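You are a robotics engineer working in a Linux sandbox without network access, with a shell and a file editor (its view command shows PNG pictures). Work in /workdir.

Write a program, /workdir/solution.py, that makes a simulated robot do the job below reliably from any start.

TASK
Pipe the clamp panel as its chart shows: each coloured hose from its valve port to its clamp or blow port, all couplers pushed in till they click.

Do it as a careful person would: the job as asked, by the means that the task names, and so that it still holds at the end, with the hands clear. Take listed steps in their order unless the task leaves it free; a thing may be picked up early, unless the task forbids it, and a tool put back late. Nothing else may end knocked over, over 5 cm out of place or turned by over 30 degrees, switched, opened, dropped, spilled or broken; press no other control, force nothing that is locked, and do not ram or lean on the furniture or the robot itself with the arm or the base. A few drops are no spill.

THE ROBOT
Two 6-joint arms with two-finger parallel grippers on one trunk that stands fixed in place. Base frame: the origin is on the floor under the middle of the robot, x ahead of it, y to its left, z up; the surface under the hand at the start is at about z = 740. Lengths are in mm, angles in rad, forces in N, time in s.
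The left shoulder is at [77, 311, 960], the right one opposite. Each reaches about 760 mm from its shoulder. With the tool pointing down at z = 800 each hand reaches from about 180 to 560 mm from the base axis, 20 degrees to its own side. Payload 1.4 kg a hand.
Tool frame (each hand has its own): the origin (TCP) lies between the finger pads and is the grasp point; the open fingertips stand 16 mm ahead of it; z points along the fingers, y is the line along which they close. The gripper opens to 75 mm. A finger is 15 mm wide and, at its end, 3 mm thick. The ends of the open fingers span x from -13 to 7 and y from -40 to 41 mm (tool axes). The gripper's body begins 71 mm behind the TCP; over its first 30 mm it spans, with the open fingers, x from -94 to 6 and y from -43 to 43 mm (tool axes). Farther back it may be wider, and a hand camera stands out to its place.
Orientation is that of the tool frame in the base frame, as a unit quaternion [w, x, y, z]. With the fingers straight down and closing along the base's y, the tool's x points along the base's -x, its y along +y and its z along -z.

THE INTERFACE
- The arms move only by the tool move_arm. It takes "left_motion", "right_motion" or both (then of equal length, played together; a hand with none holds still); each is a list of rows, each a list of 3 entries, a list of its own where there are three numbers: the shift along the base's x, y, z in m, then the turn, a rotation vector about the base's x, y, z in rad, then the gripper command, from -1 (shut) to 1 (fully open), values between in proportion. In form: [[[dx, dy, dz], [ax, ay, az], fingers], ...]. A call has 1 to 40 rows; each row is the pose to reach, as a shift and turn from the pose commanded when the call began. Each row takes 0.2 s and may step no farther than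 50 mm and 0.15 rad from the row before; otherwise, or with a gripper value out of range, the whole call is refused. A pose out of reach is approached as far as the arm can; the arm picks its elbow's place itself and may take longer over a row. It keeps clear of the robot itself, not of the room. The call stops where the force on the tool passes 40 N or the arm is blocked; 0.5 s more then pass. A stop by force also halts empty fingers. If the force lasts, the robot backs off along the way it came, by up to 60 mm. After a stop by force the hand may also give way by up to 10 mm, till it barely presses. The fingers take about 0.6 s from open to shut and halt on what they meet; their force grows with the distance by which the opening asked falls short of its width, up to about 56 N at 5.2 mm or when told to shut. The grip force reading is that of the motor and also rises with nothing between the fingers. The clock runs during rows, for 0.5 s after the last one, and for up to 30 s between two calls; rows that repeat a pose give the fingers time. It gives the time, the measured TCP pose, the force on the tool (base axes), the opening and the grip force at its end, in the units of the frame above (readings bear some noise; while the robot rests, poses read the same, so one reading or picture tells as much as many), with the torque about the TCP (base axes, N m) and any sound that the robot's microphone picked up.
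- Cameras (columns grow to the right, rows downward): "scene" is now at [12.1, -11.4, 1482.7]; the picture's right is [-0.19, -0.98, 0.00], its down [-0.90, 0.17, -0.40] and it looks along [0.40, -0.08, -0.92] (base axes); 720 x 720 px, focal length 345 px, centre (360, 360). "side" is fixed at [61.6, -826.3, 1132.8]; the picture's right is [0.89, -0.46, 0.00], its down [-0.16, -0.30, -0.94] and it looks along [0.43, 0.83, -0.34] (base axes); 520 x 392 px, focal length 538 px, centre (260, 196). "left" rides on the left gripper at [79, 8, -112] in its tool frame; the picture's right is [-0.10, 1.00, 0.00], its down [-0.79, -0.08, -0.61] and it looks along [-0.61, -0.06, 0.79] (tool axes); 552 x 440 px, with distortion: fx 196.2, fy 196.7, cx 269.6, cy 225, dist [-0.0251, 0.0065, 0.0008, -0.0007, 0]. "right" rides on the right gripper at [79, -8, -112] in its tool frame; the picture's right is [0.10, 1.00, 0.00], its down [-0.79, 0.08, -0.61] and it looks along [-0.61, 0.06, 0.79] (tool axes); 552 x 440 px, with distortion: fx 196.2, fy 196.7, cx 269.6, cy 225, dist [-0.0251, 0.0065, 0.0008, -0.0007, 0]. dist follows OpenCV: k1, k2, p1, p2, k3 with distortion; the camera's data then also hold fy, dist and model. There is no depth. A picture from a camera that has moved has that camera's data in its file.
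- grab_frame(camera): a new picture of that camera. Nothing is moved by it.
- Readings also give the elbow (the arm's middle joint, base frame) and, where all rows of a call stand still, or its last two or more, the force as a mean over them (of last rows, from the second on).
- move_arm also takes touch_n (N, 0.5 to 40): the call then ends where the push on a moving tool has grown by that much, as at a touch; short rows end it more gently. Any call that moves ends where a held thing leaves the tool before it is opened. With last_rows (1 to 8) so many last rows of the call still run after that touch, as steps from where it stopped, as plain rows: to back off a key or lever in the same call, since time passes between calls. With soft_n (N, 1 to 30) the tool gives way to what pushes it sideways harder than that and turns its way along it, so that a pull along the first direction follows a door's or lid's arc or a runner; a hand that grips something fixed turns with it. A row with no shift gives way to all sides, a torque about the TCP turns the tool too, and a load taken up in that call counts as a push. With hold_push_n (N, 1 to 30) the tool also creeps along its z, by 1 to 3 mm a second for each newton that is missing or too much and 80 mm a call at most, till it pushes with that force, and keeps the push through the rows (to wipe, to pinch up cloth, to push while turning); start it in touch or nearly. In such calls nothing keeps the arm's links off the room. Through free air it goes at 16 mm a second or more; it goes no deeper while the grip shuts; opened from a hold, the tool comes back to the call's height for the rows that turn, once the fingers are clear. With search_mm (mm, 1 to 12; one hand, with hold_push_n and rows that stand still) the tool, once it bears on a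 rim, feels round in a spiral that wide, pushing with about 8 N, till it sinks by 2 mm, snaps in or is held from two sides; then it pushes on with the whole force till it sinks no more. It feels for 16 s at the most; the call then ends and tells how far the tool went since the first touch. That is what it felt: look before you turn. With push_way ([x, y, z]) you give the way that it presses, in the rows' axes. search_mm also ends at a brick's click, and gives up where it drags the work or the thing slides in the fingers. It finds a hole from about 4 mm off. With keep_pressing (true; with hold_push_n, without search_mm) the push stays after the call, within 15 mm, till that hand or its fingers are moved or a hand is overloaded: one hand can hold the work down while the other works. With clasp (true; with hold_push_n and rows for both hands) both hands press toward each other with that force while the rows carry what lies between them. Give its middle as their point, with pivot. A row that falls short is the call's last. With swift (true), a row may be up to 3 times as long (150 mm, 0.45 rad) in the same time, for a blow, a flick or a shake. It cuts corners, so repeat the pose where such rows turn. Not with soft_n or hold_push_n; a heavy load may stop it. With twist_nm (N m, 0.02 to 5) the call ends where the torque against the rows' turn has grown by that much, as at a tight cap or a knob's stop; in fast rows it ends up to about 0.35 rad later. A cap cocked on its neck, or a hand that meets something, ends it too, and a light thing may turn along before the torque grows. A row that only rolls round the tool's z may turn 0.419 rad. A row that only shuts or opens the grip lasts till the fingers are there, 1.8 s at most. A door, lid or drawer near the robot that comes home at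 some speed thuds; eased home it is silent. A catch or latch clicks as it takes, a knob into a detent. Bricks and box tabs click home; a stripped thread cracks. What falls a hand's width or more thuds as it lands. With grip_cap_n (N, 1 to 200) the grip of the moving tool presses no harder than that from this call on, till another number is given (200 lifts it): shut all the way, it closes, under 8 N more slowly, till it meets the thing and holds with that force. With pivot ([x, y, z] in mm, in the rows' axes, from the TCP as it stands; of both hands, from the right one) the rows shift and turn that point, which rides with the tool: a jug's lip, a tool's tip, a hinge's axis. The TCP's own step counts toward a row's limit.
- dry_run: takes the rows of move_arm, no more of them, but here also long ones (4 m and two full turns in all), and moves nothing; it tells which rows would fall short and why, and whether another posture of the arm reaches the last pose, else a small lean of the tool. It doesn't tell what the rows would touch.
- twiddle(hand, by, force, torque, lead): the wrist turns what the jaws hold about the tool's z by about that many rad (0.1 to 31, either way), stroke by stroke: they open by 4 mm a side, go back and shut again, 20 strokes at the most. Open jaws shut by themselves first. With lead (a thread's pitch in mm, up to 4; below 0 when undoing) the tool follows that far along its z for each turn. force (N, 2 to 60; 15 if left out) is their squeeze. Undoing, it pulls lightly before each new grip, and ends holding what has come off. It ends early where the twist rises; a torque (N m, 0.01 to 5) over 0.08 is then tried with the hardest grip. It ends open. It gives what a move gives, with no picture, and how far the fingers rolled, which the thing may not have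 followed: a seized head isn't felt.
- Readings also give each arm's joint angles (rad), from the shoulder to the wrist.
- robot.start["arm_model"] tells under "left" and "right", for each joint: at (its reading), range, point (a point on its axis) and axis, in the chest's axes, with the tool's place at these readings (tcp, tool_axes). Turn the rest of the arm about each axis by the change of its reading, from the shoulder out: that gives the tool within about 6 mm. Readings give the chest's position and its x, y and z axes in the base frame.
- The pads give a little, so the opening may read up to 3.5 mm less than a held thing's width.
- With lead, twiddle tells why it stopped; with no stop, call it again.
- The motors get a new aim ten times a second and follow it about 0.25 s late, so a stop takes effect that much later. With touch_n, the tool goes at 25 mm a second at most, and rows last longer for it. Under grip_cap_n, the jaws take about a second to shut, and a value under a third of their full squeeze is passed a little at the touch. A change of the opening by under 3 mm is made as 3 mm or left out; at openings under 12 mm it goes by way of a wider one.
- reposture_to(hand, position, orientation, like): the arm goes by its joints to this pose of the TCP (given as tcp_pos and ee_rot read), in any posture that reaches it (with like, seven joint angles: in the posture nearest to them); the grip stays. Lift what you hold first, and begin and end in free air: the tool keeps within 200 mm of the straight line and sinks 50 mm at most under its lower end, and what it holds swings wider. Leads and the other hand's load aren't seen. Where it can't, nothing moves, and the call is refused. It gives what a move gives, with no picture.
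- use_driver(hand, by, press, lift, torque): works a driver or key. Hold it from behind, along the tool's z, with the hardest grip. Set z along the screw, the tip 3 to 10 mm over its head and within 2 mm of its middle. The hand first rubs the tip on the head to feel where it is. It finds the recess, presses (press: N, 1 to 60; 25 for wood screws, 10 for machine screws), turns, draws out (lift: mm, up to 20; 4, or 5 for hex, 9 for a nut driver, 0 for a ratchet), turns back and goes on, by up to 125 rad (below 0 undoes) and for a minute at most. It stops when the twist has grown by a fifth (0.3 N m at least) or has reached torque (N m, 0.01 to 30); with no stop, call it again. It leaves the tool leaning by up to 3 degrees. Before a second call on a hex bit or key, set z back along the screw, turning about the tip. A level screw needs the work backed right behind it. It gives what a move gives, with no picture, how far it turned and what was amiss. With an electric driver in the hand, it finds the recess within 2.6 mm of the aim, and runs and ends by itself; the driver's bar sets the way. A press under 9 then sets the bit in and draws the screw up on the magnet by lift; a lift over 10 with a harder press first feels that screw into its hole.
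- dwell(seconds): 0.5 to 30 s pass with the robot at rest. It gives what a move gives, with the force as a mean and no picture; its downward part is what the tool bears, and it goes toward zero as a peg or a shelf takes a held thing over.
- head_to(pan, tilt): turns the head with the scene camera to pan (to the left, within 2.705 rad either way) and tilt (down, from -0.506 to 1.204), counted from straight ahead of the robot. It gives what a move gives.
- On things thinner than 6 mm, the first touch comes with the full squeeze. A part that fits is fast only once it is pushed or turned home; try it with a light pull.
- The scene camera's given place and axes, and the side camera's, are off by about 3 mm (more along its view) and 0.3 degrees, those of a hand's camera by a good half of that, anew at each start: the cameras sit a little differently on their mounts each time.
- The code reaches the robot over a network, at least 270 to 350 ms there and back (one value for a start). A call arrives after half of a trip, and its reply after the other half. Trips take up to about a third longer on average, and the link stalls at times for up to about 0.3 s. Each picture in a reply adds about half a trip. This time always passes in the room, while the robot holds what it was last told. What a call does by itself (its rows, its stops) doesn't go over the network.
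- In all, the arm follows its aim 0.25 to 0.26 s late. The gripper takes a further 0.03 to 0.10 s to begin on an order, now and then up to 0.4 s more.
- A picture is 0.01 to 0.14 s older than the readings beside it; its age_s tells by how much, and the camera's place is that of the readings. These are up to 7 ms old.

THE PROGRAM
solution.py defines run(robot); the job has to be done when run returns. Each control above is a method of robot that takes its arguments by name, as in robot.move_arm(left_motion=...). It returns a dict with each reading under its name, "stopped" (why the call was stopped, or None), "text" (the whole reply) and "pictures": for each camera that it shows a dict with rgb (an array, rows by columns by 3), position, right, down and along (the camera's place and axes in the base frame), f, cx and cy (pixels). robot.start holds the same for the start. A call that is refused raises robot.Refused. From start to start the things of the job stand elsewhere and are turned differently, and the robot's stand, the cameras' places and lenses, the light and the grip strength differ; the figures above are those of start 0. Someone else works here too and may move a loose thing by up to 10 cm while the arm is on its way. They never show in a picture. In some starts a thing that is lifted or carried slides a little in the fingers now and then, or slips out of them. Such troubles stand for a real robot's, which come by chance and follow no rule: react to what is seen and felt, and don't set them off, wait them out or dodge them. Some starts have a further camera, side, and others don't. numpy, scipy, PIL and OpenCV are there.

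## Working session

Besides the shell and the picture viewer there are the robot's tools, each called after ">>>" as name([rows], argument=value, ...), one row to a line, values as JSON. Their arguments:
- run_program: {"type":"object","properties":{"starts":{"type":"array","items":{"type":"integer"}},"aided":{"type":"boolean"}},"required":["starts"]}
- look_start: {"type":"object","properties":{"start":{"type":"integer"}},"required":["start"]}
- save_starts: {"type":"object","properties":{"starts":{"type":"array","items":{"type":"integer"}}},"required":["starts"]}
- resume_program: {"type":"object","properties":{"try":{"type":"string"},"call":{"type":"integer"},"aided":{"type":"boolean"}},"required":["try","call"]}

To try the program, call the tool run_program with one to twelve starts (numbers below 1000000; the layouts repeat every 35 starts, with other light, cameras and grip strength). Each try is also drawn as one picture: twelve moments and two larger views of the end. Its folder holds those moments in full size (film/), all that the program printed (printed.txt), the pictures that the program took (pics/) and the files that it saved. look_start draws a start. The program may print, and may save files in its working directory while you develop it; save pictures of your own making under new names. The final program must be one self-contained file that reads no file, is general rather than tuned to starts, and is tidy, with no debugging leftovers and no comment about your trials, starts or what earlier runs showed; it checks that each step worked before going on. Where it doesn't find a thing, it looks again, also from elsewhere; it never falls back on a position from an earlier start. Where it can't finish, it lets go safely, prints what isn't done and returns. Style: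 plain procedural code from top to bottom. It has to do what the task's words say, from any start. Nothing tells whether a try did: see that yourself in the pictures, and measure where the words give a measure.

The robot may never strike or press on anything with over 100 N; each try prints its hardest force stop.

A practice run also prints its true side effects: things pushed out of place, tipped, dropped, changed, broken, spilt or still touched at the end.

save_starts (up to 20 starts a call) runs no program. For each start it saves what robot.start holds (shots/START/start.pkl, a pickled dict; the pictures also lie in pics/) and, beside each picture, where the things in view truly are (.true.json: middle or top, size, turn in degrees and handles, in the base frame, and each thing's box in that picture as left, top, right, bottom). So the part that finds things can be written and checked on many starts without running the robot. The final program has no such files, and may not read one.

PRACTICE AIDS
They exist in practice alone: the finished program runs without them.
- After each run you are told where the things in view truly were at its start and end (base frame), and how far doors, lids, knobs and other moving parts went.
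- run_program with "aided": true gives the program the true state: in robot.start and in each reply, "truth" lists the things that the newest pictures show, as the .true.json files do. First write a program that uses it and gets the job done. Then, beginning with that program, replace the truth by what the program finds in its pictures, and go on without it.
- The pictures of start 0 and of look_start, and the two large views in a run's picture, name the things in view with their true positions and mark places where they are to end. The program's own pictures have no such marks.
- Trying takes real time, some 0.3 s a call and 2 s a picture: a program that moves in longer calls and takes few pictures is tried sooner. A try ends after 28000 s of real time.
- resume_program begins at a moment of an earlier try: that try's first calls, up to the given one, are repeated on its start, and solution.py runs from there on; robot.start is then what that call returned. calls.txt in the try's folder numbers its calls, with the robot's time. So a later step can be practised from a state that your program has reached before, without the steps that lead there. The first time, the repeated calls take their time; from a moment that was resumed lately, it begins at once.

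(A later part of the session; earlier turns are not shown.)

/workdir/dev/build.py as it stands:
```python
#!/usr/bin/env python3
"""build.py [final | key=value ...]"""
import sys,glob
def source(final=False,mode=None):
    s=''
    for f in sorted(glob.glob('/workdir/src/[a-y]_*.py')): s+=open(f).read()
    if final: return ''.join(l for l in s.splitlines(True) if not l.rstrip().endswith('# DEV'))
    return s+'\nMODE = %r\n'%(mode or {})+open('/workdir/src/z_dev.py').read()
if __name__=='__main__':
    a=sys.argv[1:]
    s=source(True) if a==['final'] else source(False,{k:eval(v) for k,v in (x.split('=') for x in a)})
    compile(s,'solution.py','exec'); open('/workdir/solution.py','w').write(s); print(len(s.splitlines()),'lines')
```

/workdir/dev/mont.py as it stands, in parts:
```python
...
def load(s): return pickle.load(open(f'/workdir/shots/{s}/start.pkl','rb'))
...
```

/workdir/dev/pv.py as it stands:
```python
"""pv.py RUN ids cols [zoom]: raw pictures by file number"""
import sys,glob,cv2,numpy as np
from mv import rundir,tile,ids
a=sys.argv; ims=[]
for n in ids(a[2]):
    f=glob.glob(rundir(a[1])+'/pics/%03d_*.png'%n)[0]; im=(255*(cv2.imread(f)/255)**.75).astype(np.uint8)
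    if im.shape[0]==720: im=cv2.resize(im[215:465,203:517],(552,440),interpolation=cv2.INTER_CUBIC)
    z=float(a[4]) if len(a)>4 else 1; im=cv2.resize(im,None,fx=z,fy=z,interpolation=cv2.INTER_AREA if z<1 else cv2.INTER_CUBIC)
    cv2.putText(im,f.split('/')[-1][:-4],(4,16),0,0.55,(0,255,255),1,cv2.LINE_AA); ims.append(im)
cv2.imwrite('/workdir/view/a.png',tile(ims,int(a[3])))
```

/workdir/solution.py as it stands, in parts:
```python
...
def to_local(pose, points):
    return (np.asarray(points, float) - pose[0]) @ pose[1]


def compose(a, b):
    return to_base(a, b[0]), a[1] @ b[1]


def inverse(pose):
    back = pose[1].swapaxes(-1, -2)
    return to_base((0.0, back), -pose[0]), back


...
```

View /workdir/view/a.png

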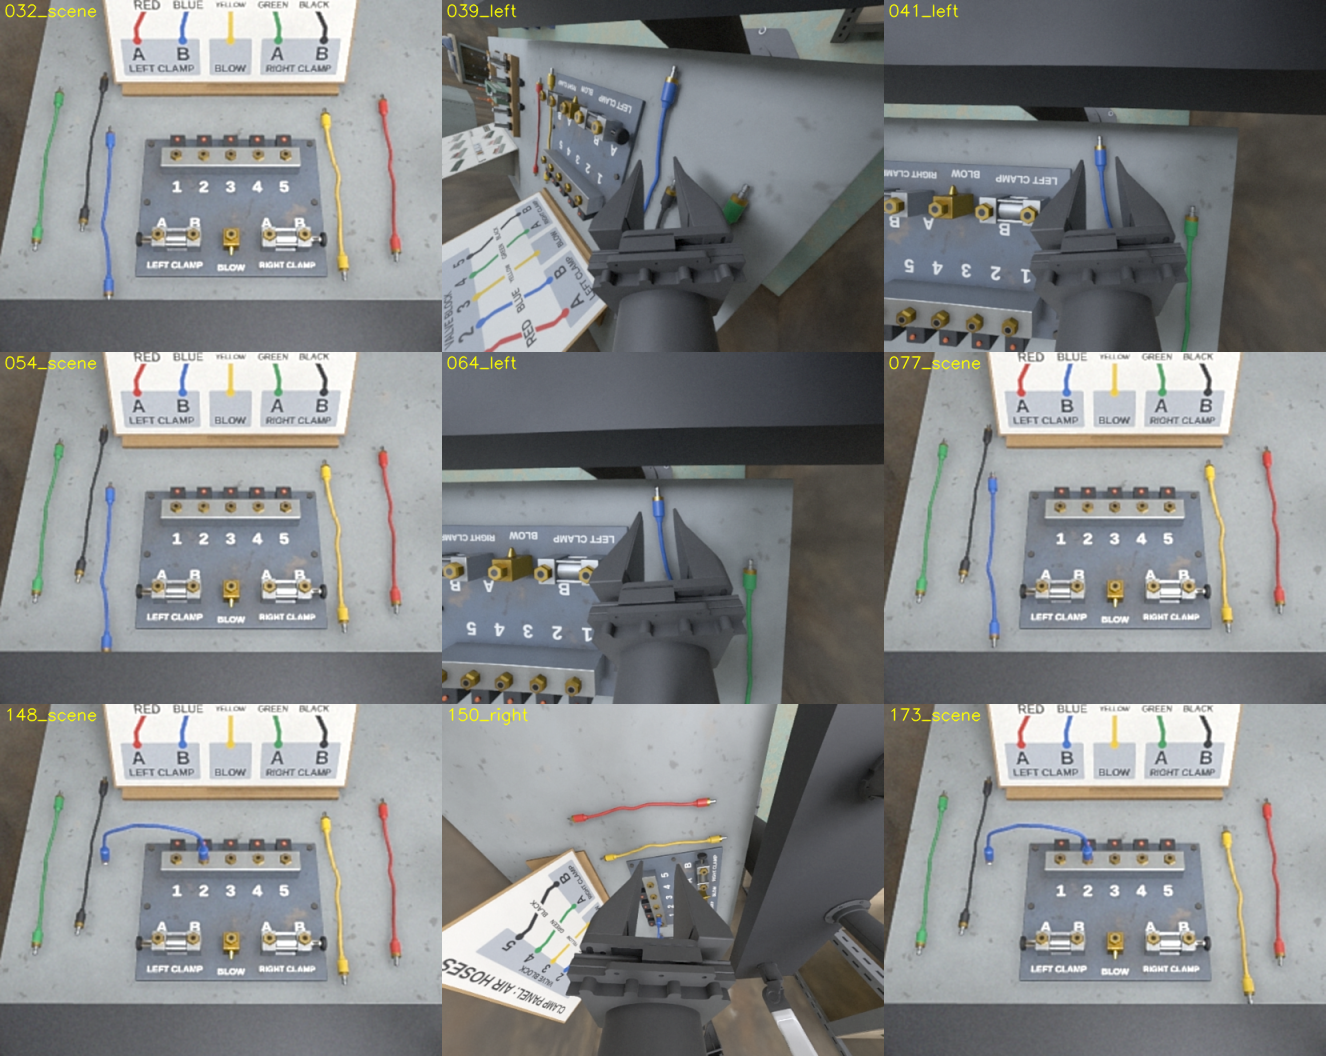

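>>> run_program(starts=[326,356,415,451,478,510])

```text
start 326: the program ran to its end; ended at 2316 s after 933 calls; force stops 0; side effects: none; picture: runs/072_start326/film.png
truly, at the start (base frame, mm): red air hose middle [472.0, -328.0, 745.0]; red coupler middle [611.0, -321.0, 748.0], turned -85.0 degrees; red coupler middle [333.0, -313.0, 748.0], turned -97.0 degrees; blue air hose middle [385.0, 114.0, 748.0]; blue coupler middle [516.0, 67.0, 748.0], turned -110.0 degrees; blue coupler middle [249.0, 145.0, 748.0], turned -102.0 degrees; yellow air hose middle [376.0, -294.0, 745.0]; yellow coupler middle [516.0, -290.0, 748.0], turned -88.0 degrees; yellow coupler middle [237.0, -277.0, 748.0], turned -98.0 degrees; green air hose middle [422.0, 278.0, 745.0]; green coupler middle [561.0, 270.0, 748.0], turned -91.0 degrees; green coupler middle [282.0, 278.0, 748.0], turned -92.0 degrees; black air hose middle [376.0, 184.0, 745.0]; black coupler middle [515.0, 165.0, 748.0], turned -96.0 degrees; black coupler middle [236.0, 194.0, 748.0], turned -96.0 degrees; geared spindle middle [252.0, -585.0, 780.0], turned -90.0 degrees
truly, at the end (base frame, mm): red air hose middle [348.0, 43.0, 859.0]; red coupler middle [420.0, 30.0, 794.0], turned -84.0 degrees; red coupler middle [280.0, 52.0, 794.0], turned 80.0 degrees; blue air hose middle [348.0, -12.0, 862.0]; blue coupler middle [420.0, -15.0, 794.0], turned -140.0 degrees; blue coupler middle [280.0, -2.0, 794.0], turned 143.0 degrees; yellow air hose middle [348.0, -57.0, 863.0]; yellow coupler middle [280.0, -60.0, 794.0], turned 10.0 degrees; yellow coupler middle [420.0, -60.0, 795.0], turned 54.0 degrees; green air hose middle [347.0, -101.0, 858.0]; green coupler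 middle [420.0, -105.0, 794.0], turned -91.0 degrees; green coupler middle [280.0, -118.0, 794.0], turned 14.0 degrees; black air hose middle [347.0, -152.0, 858.0]; black coupler middle [420.0, -150.0, 794.0], turned -91.0 degrees; black coupler middle [280.0, -172.0, 794.0], turned 18.0 degrees; black knurled nut middle [290.0, -505.0, 748.0], turned -90.0 degrees
yellow hose: the yellow coupler doesn't go in with this grip
All five hoses are fitted and have clicked in.

start 356: the program ran to its end; ended at 1324 s after 572 calls; force stops 0; side effects: none; picture: runs/072_start356/film.png
truly, at the start (base frame, mm): red air hose middle [354.0, -353.0, 745.0]; red coupler middle [494.0, -362.0, 748.0], turned -95.0 degrees; red coupler middle [215.0, -337.0, 748.0], turned -95.0 degrees; blue air hose middle [373.0, 140.0, 745.0]; blue coupler middle [513.0, 133.0, 748.0], turned -91.0 degrees; blue coupler middle [233.0, 138.0, 748.0], turned -91.0 degrees; yellow air hose middle [362.0, -274.0, 745.0]; yellow coupler middle [502.0, -277.0, 748.0], turned -93.0 degrees; yellow coupler middle [222.0, -262.0, 748.0], turned -93.0 degrees; green air hose middle [451.0, 246.0, 748.0]; green coupler middle [583.0, 199.0, 748.0], turned -105.0 degrees; green coupler middle [320.0, 297.0, 748.0], turned -116.0 degrees; black air hose middle [407.0, 230.0, 745.0]; black coupler middle [538.0, 280.0, 748.0], turned -65.0 degrees; black coupler middle [276.0, 180.0, 748.0], turned -72.0 degrees
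truly, at the end (base frame, mm): red air hose middle [346.0, 33.0, 859.0]; red coupler middle [420.0, 30.0, 794.0], turned -85.0 degrees; red coupler middle [280.0, 52.0, 795.0], turned 129.0 degrees; blue air hose middle [348.0, -11.0, 863.0]; blue coupler middle [420.0, -15.0, 795.0], turned -144.0 degrees; blue coupler middle [280.0, -2.0, 795.0], turned 145.0 degrees; yellow air hose middle [352.0, -53.0, 863.0]; yellow coupler middle [280.0, -60.0, 794.0], turned 9.0 degrees; yellow coupler middle [420.0, -60.0, 795.0], turned 21.0 degrees; green air hose middle [346.0, -102.0, 859.0]; green coupler middle [420.0, -104.0, 795.0], turned -113.0 degrees; green coupler middle [280.0, -118.0, 794.0], turned 51.0 degrees; black air hose middle [347.0, -150.0, 858.0]; black coupler middle [420.0, -150.0, 794.0], turned -109.0 degrees; black coupler middle [280.0, -172.0, 794.0], turned 29.0 degrees; black knurled nut middle [290.0, -505.0, 748.0], turned -90.0 degrees
All five hoses are fitted and have clicked in.

start 415: the program ran to its end; ended at 1371 s after 587 calls; force stops 0; side effects: none; picture: runs/072_start415/film.png
truly, at the start (base frame, mm): red air hose middle [366.0, -310.0, 745.0]; red coupler middle [506.0, -301.0, 748.0], turned -88.0 degrees; red coupler middle [226.0, -310.0, 748.0], turned -88.0 degrees; blue air hose middle [330.0, 139.0, 745.0]; blue coupler middle [470.0, 142.0, 748.0], turned -87.0 degrees; blue coupler middle [190.0, 127.0, 748.0], turned -87.0 degrees; yellow air hose middle [312.0, -265.0, 745.0]; yellow coupler middle [452.0, -269.0, 748.0], turned -93.0 degrees; yellow coupler middle [173.0, -253.0, 748.0], turned -93.0 degrees; green air hose middle [348.0, 259.0, 745.0]; green coupler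 middle [488.0, 269.0, 748.0], turned -84.0 degrees; green coupler middle [209.0, 241.0, 748.0], turned -84.0 degrees; black air hose middle [325.0, 188.0, 745.0]; black coupler middle [465.0, 180.0, 748.0], turned -92.0 degrees; black coupler middle [185.0, 188.0, 748.0], turned -92.0 degrees; black knurled nut middle [320.0, -505.0, 748.0], turned -90.0 degrees
truly, at the end (base frame, mm): red air hose middle [294.0, 33.0, 858.0]; red coupler middle [370.0, 30.0, 794.0], turned -94.0 degrees; red coupler middle [230.0, 52.0, 794.0], turned 136.0 degrees; blue air hose middle [295.0, -14.0, 861.0]; blue coupler middle [370.0, -15.0, 795.0], turned -146.0 degrees; blue coupler middle [230.0, -2.0, 794.0], turned 126.0 degrees; yellow air hose middle [300.0, -55.0, 862.0]; yellow coupler middle [230.0, -60.0, 794.0], turned -3.0 degrees; yellow coupler middle [370.0, -60.0, 794.0], turned 22.0 degrees; green air hose middle [301.0, -116.0, 858.0]; green coupler middle [370.0, -105.0, 795.0], turned -95.0 degrees; green coupler middle [230.0, -118.0, 794.0], turned 105.0 degrees; black air hose middle [295.0, -152.0, 859.0]; black coupler middle [370.0, -150.0, 795.0], turned -105.0 degrees; black coupler middle [230.0, -172.0, 794.0], turned 43.0 degrees; black knurled nut middle [320.0, -505.0, 748.0], turned -90.0 degrees
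yellow hose: stopped in row 7 (right hand): the held thing left the tool; the commanded pose is now the measured one
black hose: a pose was out of reach
All five hoses are fitted and have clicked in.

start 451: the program ran to its end; ended at 1741 s after 750 calls; force stops 8, the hardest at 48 N; side effects: none; picture: runs/072_start451/film.png
truly, at the start (base frame, mm): red air hose middle [318.0, -257.0, 745.0]; red coupler middle [452.0, -298.0, 748.0], turned -108.0 degrees; red coupler middle [186.0, -209.0, 748.0], turned -108.0 degrees; blue air hose middle [388.0, 261.0, 745.0]; blue coupler middle [525.0, 290.0, 748.0], turned -77.0 degrees; blue coupler middle [252.0, 225.0, 748.0], turned -77.0 degrees; yellow air hose middle [375.0, -193.0, 745.0]; yellow coupler middle [513.0, -214.0, 748.0], turned -100.0 degrees; yellow coupler middle [237.0, -165.0, 748.0], turned -100.0 degrees; green air hose middle [377.0, 362.0, 745.0]; green coupler middle [516.0, 343.0, 748.0], turned -96.0 degrees; green coupler middle [237.0, 372.0, 748.0], turned -96.0 degrees; black air hose middle [342.0, 278.0, 748.0]; black coupler middle [477.0, 241.0, 748.0], turned -105.0 degrees; black coupler middle [205.0, 304.0, 748.0], turned -102.0 degrees; black knurled nut middle [240.0, -405.0, 748.0], turned -90.0 degrees
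truly, at the end (base frame, mm): red air hose middle [294.0, 133.0, 858.0]; red coupler middle [370.0, 130.0, 794.0], turned -58.0 degrees; red coupler middle [230.0, 152.0, 794.0], turned 130.0 degrees; blue air hose middle [293.0, 84.0, 859.0]; blue coupler middle [370.0, 85.0, 794.0], turned -140.0 degrees; blue coupler middle [230.0, 98.0, 794.0], turned 117.0 degrees; yellow air hose middle [302.0, 45.0, 862.0]; yellow coupler middle [230.0, 40.0, 794.0], turned -9.0 degrees; yellow coupler middle [370.0, 40.0, 794.0], turned 18.0 degrees; green air hose middle [294.0, -2.0, 857.0]; green coupler middle [370.0, -5.0, 795.0], turned -63.0 degrees; green coupler middle [230.0, -18.0, 794.0], turned 19.0 degrees; black air hose middle [296.0, -54.0, 858.0]; black coupler middle [370.0, -50.0, 794.0], turned 22.0 degrees; black coupler middle [230.0, -72.0, 794.0], turned -110.0 degrees; geared spindle middle [310.0, -485.0, 780.0], turned -90.0 degrees
All five hoses are fitted and have clicked in.

start 478: the program ran to its end; ended at 1319 s after 573 calls; force stops 0; side effects: none; picture: runs/072_start478/film.png
truly, at the start (base frame, mm): red air hose middle [452.0, -252.0, 745.0]; red coupler middle [590.0, -276.0, 748.0], turned -100.0 degrees; red coupler middle [317.0, -216.0, 748.0], turned -105.0 degrees; blue air hose middle [431.0, 260.0, 745.0]; blue coupler middle [570.0, 276.0, 748.0], turned -85.0 degrees; blue coupler middle [296.0, 227.0, 748.0], turned -76.0 degrees; yellow air hose middle [339.0, -190.0, 745.0]; yellow coupler middle [477.0, -200.0, 748.0], turned -93.0 degrees; yellow coupler middle [205.0, -152.0, 748.0], turned -109.0 degrees; green air hose middle [363.0, 375.0, 745.0]; green coupler middle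 [502.0, 383.0, 748.0], turned -85.0 degrees; green coupler middle [223.0, 360.0, 748.0], turned -85.0 degrees; black air hose middle [352.0, 281.0, 745.0]; black coupler middle [491.0, 294.0, 748.0], turned -83.0 degrees; black coupler middle [215.0, 254.0, 748.0], turned -80.0 degrees; black knurled nut middle [290.0, -405.0, 748.0], turned -90.0 degrees
truly, at the end (base frame, mm): red air hose middle [348.0, 141.0, 859.0]; red coupler middle [420.0, 130.0, 794.0], turned -65.0 degrees; red coupler middle [280.0, 152.0, 794.0], turned 89.0 degrees; blue air hose middle [347.0, 88.0, 862.0]; blue coupler middle [420.0, 85.0, 794.0], turned -145.0 degrees; blue coupler middle [280.0, 98.0, 794.0], turned 131.0 degrees; yellow air hose middle [351.0, 47.0, 862.0]; yellow coupler middle [280.0, 40.0, 794.0], turned 8.0 degrees; yellow coupler middle [420.0, 40.0, 794.0], turned 18.0 degrees; green air hose middle [346.0, -2.0, 858.0]; green coupler middle [420.0, -5.0, 794.0], turned -76.0 degrees; green coupler middle [280.0, -18.0, 794.0], turned 27.0 degrees; black air hose middle [346.0, -52.0, 858.0]; black coupler middle [420.0, -50.0, 794.0], turned -81.0 degrees; black coupler middle [280.0, -72.0, 794.0], turned 17.0 degrees; geared spindle middle [306.0, -485.0, 780.0], turned -90.0 degrees
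All five hoses are fitted and have clicked in.

start 510: the program ran to its end; ended at 1326 s after 576 calls; force stops 0; side effects: none; picture: runs/072_start510/film.png
truly, at the start (base frame, mm): red air hose middle [393.0, -282.0, 745.0]; red coupler middle [533.0, -283.0, 748.0], turned -92.0 degrees; red coupler middle [253.0, -273.0, 748.0], turned -92.0 degrees; blue air hose middle [378.0, 209.0, 745.0]; blue coupler middle [518.0, 201.0, 748.0], turned -91.0 degrees; blue coupler middle [238.0, 208.0, 748.0], turned -91.0 degrees; yellow air hose middle [340.0, -240.0, 745.0]; yellow coupler middle [479.0, -234.0, 748.0], turned -89.0 degrees; yellow coupler middle [199.0, -237.0, 748.0], turned -89.0 degrees; green air hose middle [430.0, 288.0, 745.0]; green coupler middle [569.0, 269.0, 748.0], turned -96.0 degrees; green coupler middle [290.0, 300.0, 748.0], turned -96.0 degrees; black air hose middle [368.0, 268.0, 745.0]; black coupler middle [507.0, 256.0, 748.0], turned -93.0 degrees; black coupler middle [228.0, 272.0, 748.0], turned -93.0 degrees; black knurled nut middle [290.0, -455.0, 748.0], turned -90.0 degrees
truly, at the end (base frame, mm): red air hose middle [344.0, 82.0, 859.0]; red coupler middle [420.0, 80.0, 795.0], turned -74.0 degrees; red coupler middle [280.0, 102.0, 794.0], turned 125.0 degrees; blue air hose middle [347.0, 38.0, 862.0]; blue coupler middle [420.0, 35.0, 794.0], turned -138.0 degrees; blue coupler middle [280.0, 48.0, 794.0], turned 137.0 degrees; yellow air hose middle [352.0, -4.0, 863.0]; yellow coupler middle [280.0, -10.0, 795.0], turned 6.0 degrees; yellow coupler middle [420.0, -10.0, 794.0], turned 22.0 degrees; green air hose middle [346.0, -51.0, 858.0]; green coupler middle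 [420.0, -55.0, 794.0], turned -72.0 degrees; green coupler middle [280.0, -68.0, 794.0], turned 16.0 degrees; black air hose middle [345.0, -101.0, 858.0]; black coupler middle [420.0, -100.0, 794.0], turned -86.0 degrees; black coupler middle [280.0, -122.0, 794.0], turned 26.0 degrees; black knurled nut middle [290.0, -455.0, 748.0], turned -90.0 degrees
yellow hose: the left arm has no clear way
All five hoses are fitted and have clicked in.
```

```bash
cd /workdir; cmp solution.py runs/072_start510/solution.py && cmp solution.py runs/071_start106/solution.py && echo same; cp solution.py dev/final_072.py; for s in 326 451; do echo $s; ls runs/072_start$s/pics | grep png | sort -n | sed 's/.png//; s/_left/L/; s/_right/R/; s/_scene/S/' | tr '\n' ' '; echo; done
```

```text
same
326
000L 000R 000S 000_side 003S 005L 008L 010L 013L 015L 019R 022R 024R 027R 029R 032S 034L 039L 042L 054S 055L 056R 059R 062R 081S 082R 083L 091R 092L 095R 096L 110S 112R 116R 118R 129S 130R 131L 138R 139L 145R 146L 219R 220L 222R 223L 226R 227L 229R 230L 307R 308L 310R 311L 313R 314L 320R 321L 324R 325L 329R 330L 408R 409L 411R 412L 414R 415L 418R 419L 503S 505R 507R 509R 512L 514L 516L 519R 521R 531S 532R 533L 539R 540L 542R 543L 554S 556L 558S 560L 563L 565L 574L 575R 577L 578R 592S 594L 596S 598L 601L 603L 612L 613R 616L 617R 621L 622R 635S 637L 639L 642L 644L 653S 654L 655R 657R 659R 674S 675R 676L 682R 683L 685R 686L 697S 699R 701R 709S 711R 713S 715R 718R 720R 729R 730L 733R 734L 748S 750L 753L 755L 764S 765L 766R 768R 770R 785S 786R 787L 793R 794L 796R 797L 808S 810R 812R 814R 817L 819L 821L 824R 826R 835S 836R 837L 839L 841L 856S 857L 858R 864L 865R 868L 869R 882S 884R 886R 894S 896R 898S 900R 903R 905R 914R 915L 917R 918L 931S 933L 935L 943S 945L 947S 949L 952L 954L 963L 964R 968L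 969R 984S 986L 989R 
451
000L 000R 000S 000_side 003S 005L 008L 010L 013L 015L 019R 022R 024R 027R 029R 032S 034L 039L 041L 054S 055L 056R 059R 061R 081S 082R 083L 091R 092L 094R 095L 108S 110R 114R 116R 127S 128R 129L 136R 137L 143R 144L 160S 162L 164S 166L 169L 172L 182L 183R 186L 187R 190L 191R 194L 195R 209S 211L 213S 215L 218L 220L 230L 231R 236L 237R 250S 252L 255L 257L 267S 268L 269R 271R 273R 289S 290R 291L 297R 298L 304R 305L 319S 321R 323R 331S 333R 335S 337R 340R 342R 352R 353L 356R 357L 369S 371L 374L 376L 386S 387L 388R 390R 392R 408S 409R 410L 416R 417L 419R 420L 432S 434R 437R 439R 448S 449R 450L 452L 454L 470S 471L 472R 478L 479R 481L 482R 495S 497R 499R 507S 509R 511S 513R 516R 518R 527R 528L 530R 531L 536R 537L 539R 540L 543R 544L 617R 618L 620R 621L 623R 624L 630R 631L 636R 637L 642R 643L 719R 720L 722R 723L 725R 726L 728R 729L 746S 748L 750L 758S 760L 762S 764L 767L 769L 778L 779R 782L 783R 796S 798L 801R 
```

View /workdir/runs/072_start451/film.png

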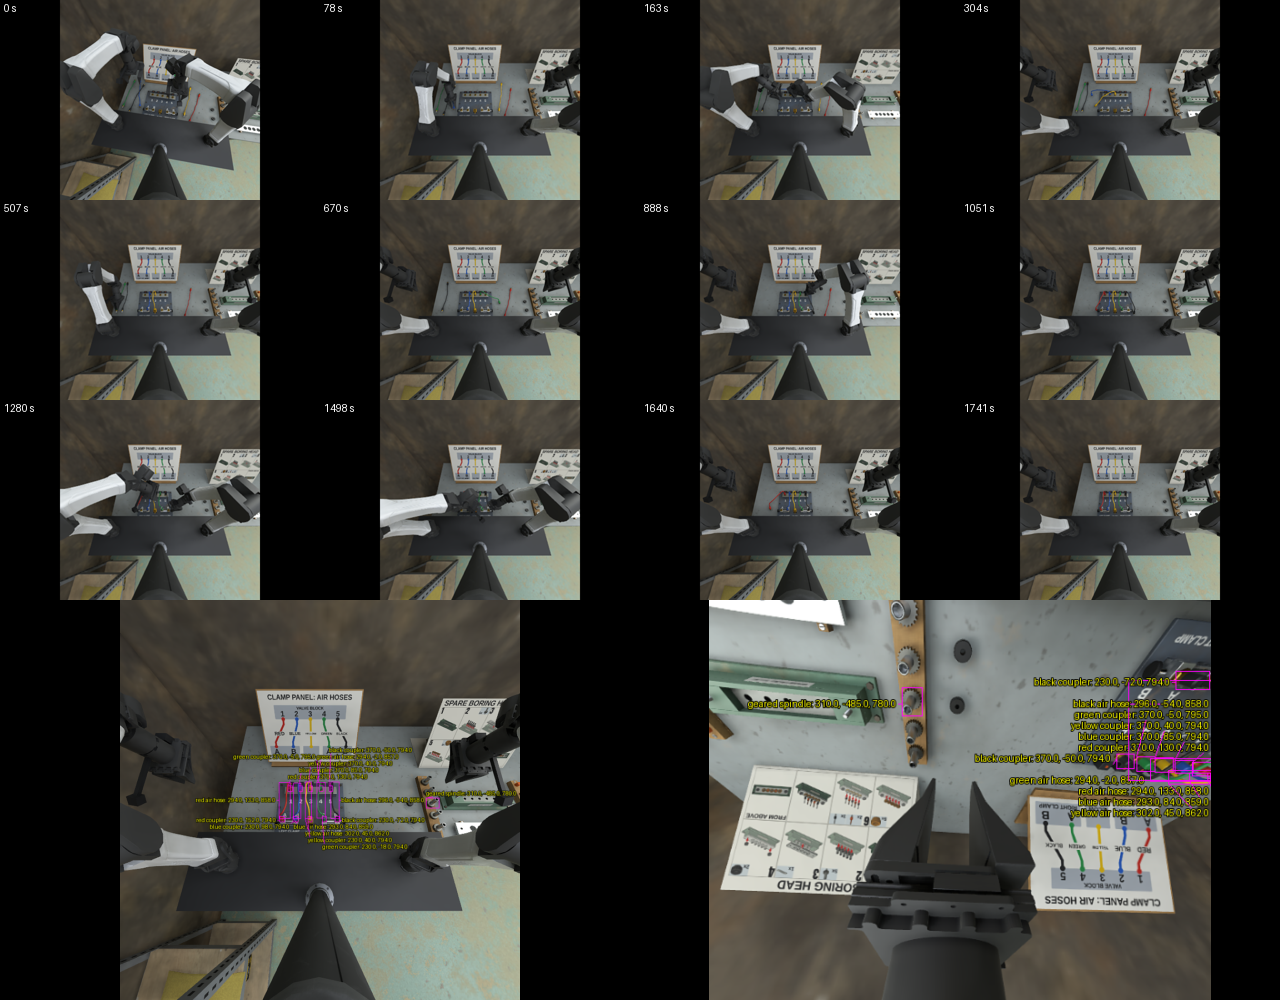

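```bash
cd /workdir/dev; python3 build.py peek=0; python3 pv.py 72.326 138,139,145,146,229,230,329,330,419 3 0.8
```

```text
1965 lines
```

View /workdir/view/a.png

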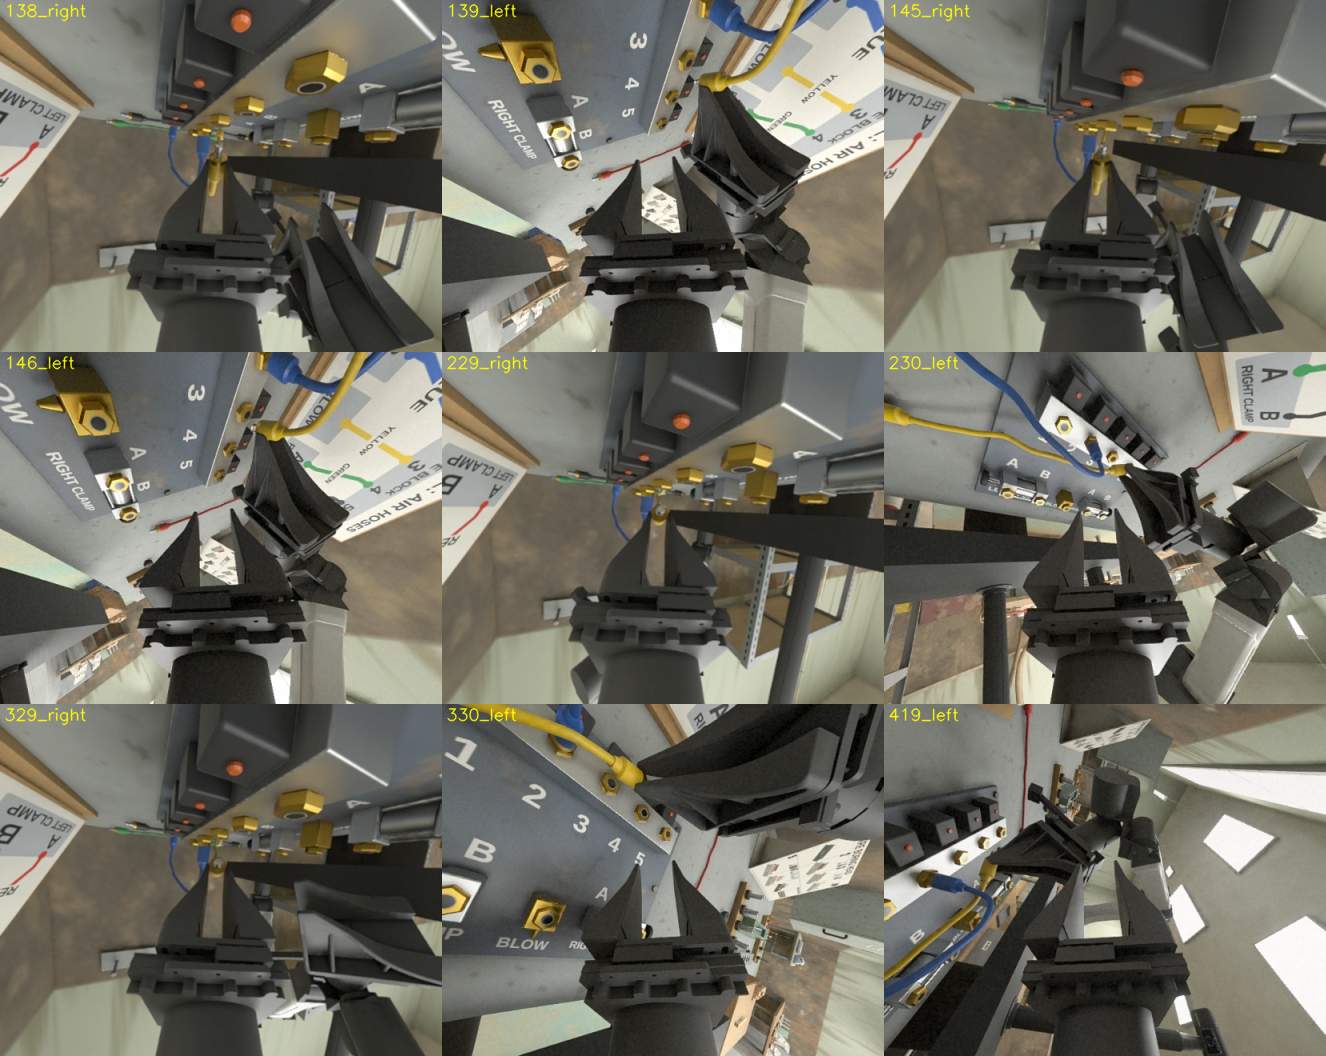

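>>> run_program(starts=[326,451], aided=true)

```text
start 326: the program ran to its end; ended at 1292 s after 558 calls; force stops 0; side effects: none; picture: runs/073_start326/film.png
truly, at the start (base frame, mm): red air hose middle [472.0, -328.0, 745.0]; red coupler middle [611.0, -321.0, 748.0], turned -85.0 degrees; red coupler middle [333.0, -313.0, 748.0], turned -97.0 degrees; blue air hose middle [385.0, 114.0, 748.0]; blue coupler middle [516.0, 67.0, 748.0], turned -110.0 degrees; blue coupler middle [249.0, 145.0, 748.0], turned -102.0 degrees; yellow air hose middle [376.0, -294.0, 745.0]; yellow coupler middle [516.0, -290.0, 748.0], turned -88.0 degrees; yellow coupler middle [237.0, -277.0, 748.0], turned -98.0 degrees; green air hose middle [422.0, 278.0, 745.0]; green coupler middle [561.0, 270.0, 748.0], turned -91.0 degrees; green coupler middle [282.0, 278.0, 748.0], turned -92.0 degrees; black air hose middle [376.0, 184.0, 745.0]; black coupler middle [515.0, 165.0, 748.0], turned -96.0 degrees; black coupler middle [236.0, 194.0, 748.0], turned -96.0 degrees; geared spindle middle [252.0, -585.0, 780.0], turned -90.0 degrees
truly, at the end (base frame, mm): red air hose middle [348.0, 43.0, 859.0]; red coupler middle [420.0, 30.0, 794.0], turned -86.0 degrees; red coupler middle [280.0, 52.0, 794.0], turned 78.0 degrees; blue air hose middle [347.0, -12.0, 862.0]; blue coupler middle [420.0, -15.0, 795.0], turned -134.0 degrees; blue coupler middle [280.0, -2.0, 794.0], turned 135.0 degrees; yellow air hose middle [352.0, -53.0, 863.0]; yellow coupler middle [280.0, -60.0, 794.0], turned 13.0 degrees; yellow coupler middle [420.0, -60.0, 794.0], turned 21.0 degrees; green air hose middle [348.0, -102.0, 858.0]; green coupler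 middle [420.0, -105.0, 794.0], turned -86.0 degrees; green coupler middle [280.0, -118.0, 794.0], turned 11.0 degrees; black air hose middle [348.0, -152.0, 859.0]; black coupler middle [420.0, -150.0, 794.0], turned -95.0 degrees; black coupler middle [280.0, -172.0, 795.0], turned 9.0 degrees; black knurled nut middle [290.0, -505.0, 748.0], turned -90.0 degrees
All five hoses are fitted and have clicked in.
plugged {'red': 2, 'blue': 2, 'yellow': 2, 'green': 2, 'black': 2} clock 1292.1

start 451: the program ran to its end; ended at 1315 s after 563 calls; force stops 0; side effects: none; picture: runs/073_start451/film.png
truly, at the start (base frame, mm): red air hose middle [318.0, -257.0, 745.0]; red coupler middle [452.0, -298.0, 748.0], turned -108.0 degrees; red coupler middle [186.0, -209.0, 748.0], turned -108.0 degrees; blue air hose middle [388.0, 261.0, 745.0]; blue coupler middle [525.0, 290.0, 748.0], turned -77.0 degrees; blue coupler middle [252.0, 225.0, 748.0], turned -77.0 degrees; yellow air hose middle [375.0, -193.0, 745.0]; yellow coupler middle [513.0, -214.0, 748.0], turned -100.0 degrees; yellow coupler middle [237.0, -165.0, 748.0], turned -100.0 degrees; green air hose middle [377.0, 362.0, 745.0]; green coupler middle [516.0, 343.0, 748.0], turned -96.0 degrees; green coupler middle [237.0, 372.0, 748.0], turned -96.0 degrees; black air hose middle [342.0, 278.0, 748.0]; black coupler middle [477.0, 241.0, 748.0], turned -105.0 degrees; black coupler middle [205.0, 304.0, 748.0], turned -102.0 degrees; black knurled nut middle [240.0, -405.0, 748.0], turned -90.0 degrees
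truly, at the end (base frame, mm): red air hose middle [301.0, 144.0, 857.0]; red coupler middle [370.0, 130.0, 794.0], turned -64.0 degrees; red coupler middle [230.0, 152.0, 795.0], turned 67.0 degrees; blue air hose middle [293.0, 84.0, 859.0]; blue coupler middle [370.0, 85.0, 794.0], turned -142.0 degrees; blue coupler middle [230.0, 98.0, 794.0], turned 117.0 degrees; yellow air hose middle [300.0, 44.0, 862.0]; yellow coupler middle [230.0, 40.0, 794.0], turned -4.0 degrees; yellow coupler middle [370.0, 40.0, 794.0], turned 22.0 degrees; green air hose middle [294.0, -2.0, 857.0]; green coupler middle [370.0, -5.0, 795.0], turned -64.0 degrees; green coupler middle [230.0, -18.0, 794.0], turned 15.0 degrees; black air hose middle [297.0, -57.0, 859.0]; black coupler middle [370.0, -50.0, 794.0], turned 37.0 degrees; black coupler middle [230.0, -72.0, 794.0], turned -123.0 degrees; geared spindle middle [310.0, -485.0, 780.0], turned -90.0 degrees
All five hoses are fitted and have clicked in.
plugged {'red': 2, 'blue': 2, 'yellow': 2, 'green': 2, 'black': 2} clock 1314.8
```

```bash
cd /workdir/dev; python3 build.py final; cmp ../solution.py final_072.py && echo restored; python3 pv.py 72.451 527,528,531,543,544,618,643,728,729 3 0.8; cat > t_wrap.py <<'E'
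import sys,pickle,glob,numpy as np
from build import source
exec(source(False,{}))
rows=[]
for f in sorted(glob.glob('/workdir/runs/06[1356]*/dev.pkl')+glob.glob('/workdir/runs/07[03]*/dev.pkl')):
    D=pickle.load(open(f,'rb')); last=None
    for c in D['cases']:
        if c['kind']!='held': last=None; continue
        def wrap(p):
            h=compose(inverse(c['tool']),p); s=np.arcsin(-h[1][2,2])
            return to_local(h,(-10,0,16))[0], to_local(h,(7,0,16))[2], np.degrees(s)
        if last is None: last=dict(run=f.split('/')[3],name=c['colour']+str(c['plugged'][c['colour']]),m=[]); rows.append(last)
        last['m'].append((*wrap(c['got']),*(wrap(c['true']) if c['true'] else (np.nan,)*3),*(100*np.array(c['scores']))))
for n in sorted({r['name'] for r in rows}):
    A=np.array([r['m'][0] for r in rows if r['name']==n]); print(n,len(A),'wrap got',np.percentile(A[:,0],(0,10,50)),'true',np.nanpercentile(A[:,3],(0,10,50)),'own score',np.percentile(A[:,6],(0,10,50)),'watch',np.percentile(A[:,7],(0,10,50)))
for r in rows:
    A=np.array(r['m'])
    if np.nanmin(A[:,[0,3]])<3.5 or np.ptp(A[:,5])>8: print(r['run'],r['name'],len(A),'first',A[0].round(),'last',A[-1].round())
E
python3 t_wrap.py
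```

```text
1741 lines
restored
black0 21 wrap got [ 9.7 10.7 12. ] true [10.4 10.6 11.8] own score [33.8 37.1 39.6] watch [ 4.1  6.9 15.5]
black1 21 wrap got [ 5.3  6.  10.5] true [ 5.2  6.5 10.5] own score [31.6 34.3 39. ] watch [ 8.1 10.  19.7]
blue0 27 wrap got [ 9.1  9.9 11.3] true [ 7.5  9.  10.6] own score [24.2 29.5 36.2] watch [ 7.4  9.4 13. ]
blue1 27 wrap got [ 4.9  8.6 10.9] true [ 3.8  8.3 11. ] own score [21.4 23.2 29.9] watch [ 2.4  7.6 19.1]
green0 25 wrap got [ 7.5  8.9 12.3] true [ 7.   8.4 11.9] own score [31. 34. 38.] watch [ 6.6  9.7 14.4]
green1 27 wrap got [ 6.5 10.1 12. ] true [ 6.7  9.1 12. ] own score [29.5 30.7 37.9] watch [ 5.9  8.7 16.6]
red0 21 wrap got [ 9.9 10.6 11.7] true [ 8.  10.6 12. ] own score [37.8 42.7 49.1] watch [ 3.2  5.  19.2]
red1 22 wrap got [5.  5.1 6.9] true [4.2 5.3 6.8] own score [33.4 37.1 46.9] watch [11.8 16.9 24.5]
yellow0 28 wrap got [1.  5.6 6.7] true [0.6 5.7 6.4] own score [27.2 31.3 38.8] watch [ 7.  20.3 25.7]
yellow1 26 wrap got [4.6 6.3 8.3] true [3.5 6.3 8.5] own score [24.4 26.  35.7] watch [17.7 22.  30.7]
061_start0 yellow0 2 first [ 1. 18. 35.  1. 18. 35. 34. 33.] last [ 1. 18. 35.  1. 19. 34. 35. 34.]
065_start20 yellow1 19 first [ 8. 14. 32.  7. 15. 31. 24. 18.] last [ 12.  17.  45.   8.  16. -16.   3.   2.]
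065_start20 yellow1 4 first [ 5. 16. 45.  4. 16. 38. 26. 28.] last [ 5. 17. 44.  3. 16. 39. 25. 29.]
065_start20 blue1 4 first [ 5. 14. 40.  4. 14. 41. 21.  8.] last [ 4. 15. 40.  3. 15. 41. 20. 11.]
065_start23 yellow0 16 first [ 7. 24. 35.  6. 25. 33. 45. 23.] last [ 8. 21. 35.  3. 27. -5. 35.  5.]
```

View /workdir/view/a.png

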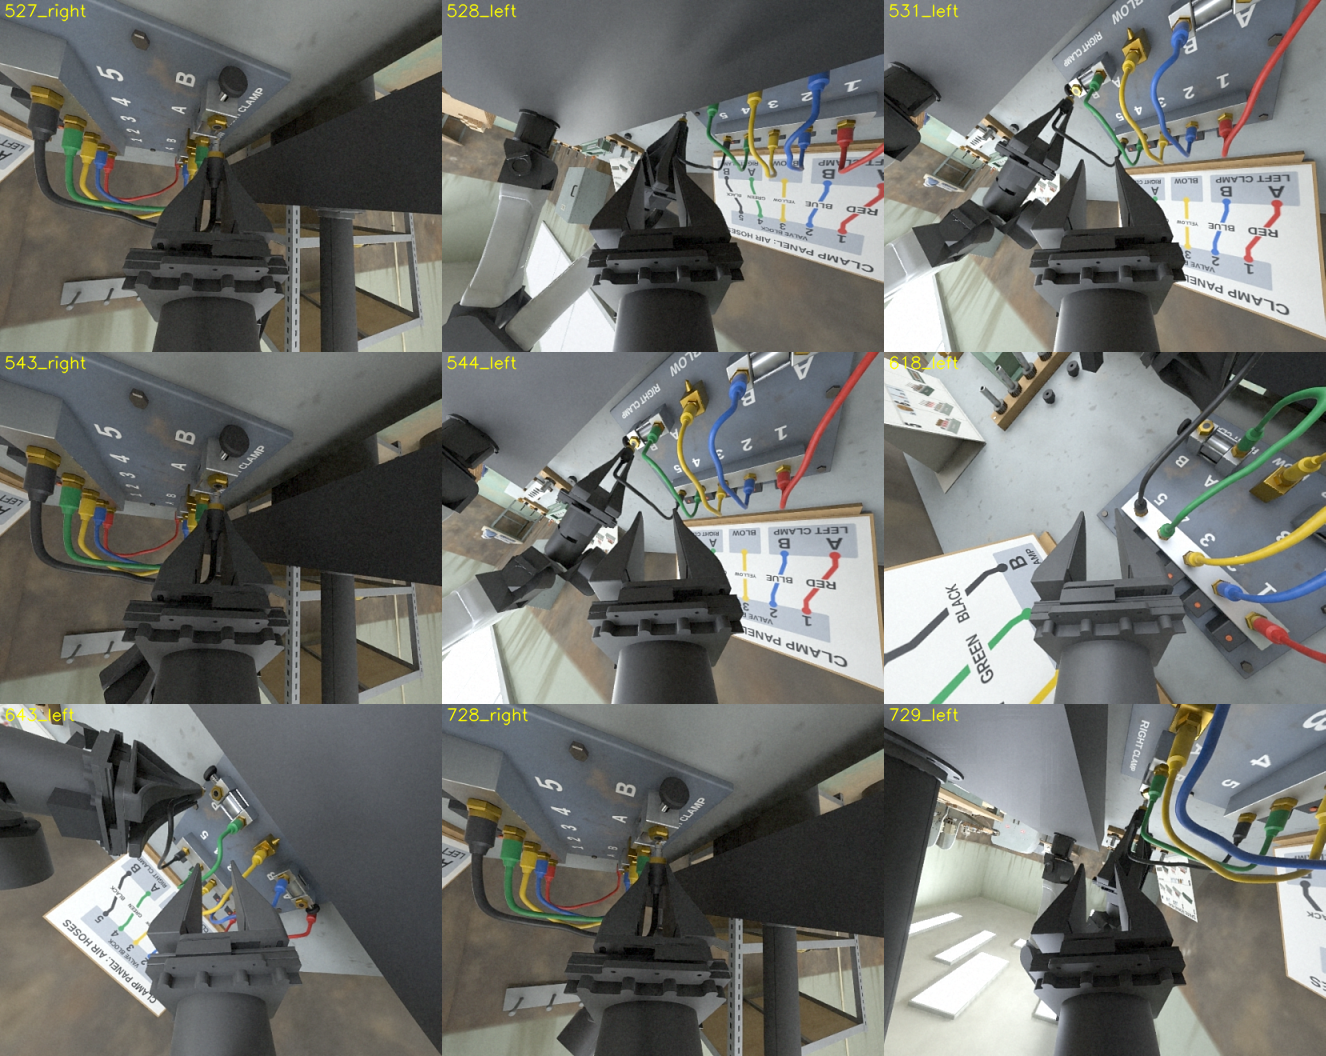

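```bash
cd /workdir && cmp solution.py dev/final_072.py && echo identical && python3 -m py_compile solution.py && echo compiles && wc -l solution.py && grep -nE "open\(|truth|pickle|np\.load|imread|imwrite|DEV|start [0-9]" solution.py; grep -nE "^(import|from) " solution.py
```

```text
identical
compiles
1741 solution.py
8:from contextlib import suppress
10:import cv2
11:import numpy as np
12:from scipy.optimize import least_squares, linear_sum_assignment
13:from scipy.spatial.distance import cdist
14:from scipy.spatial.transform import Rotation
```

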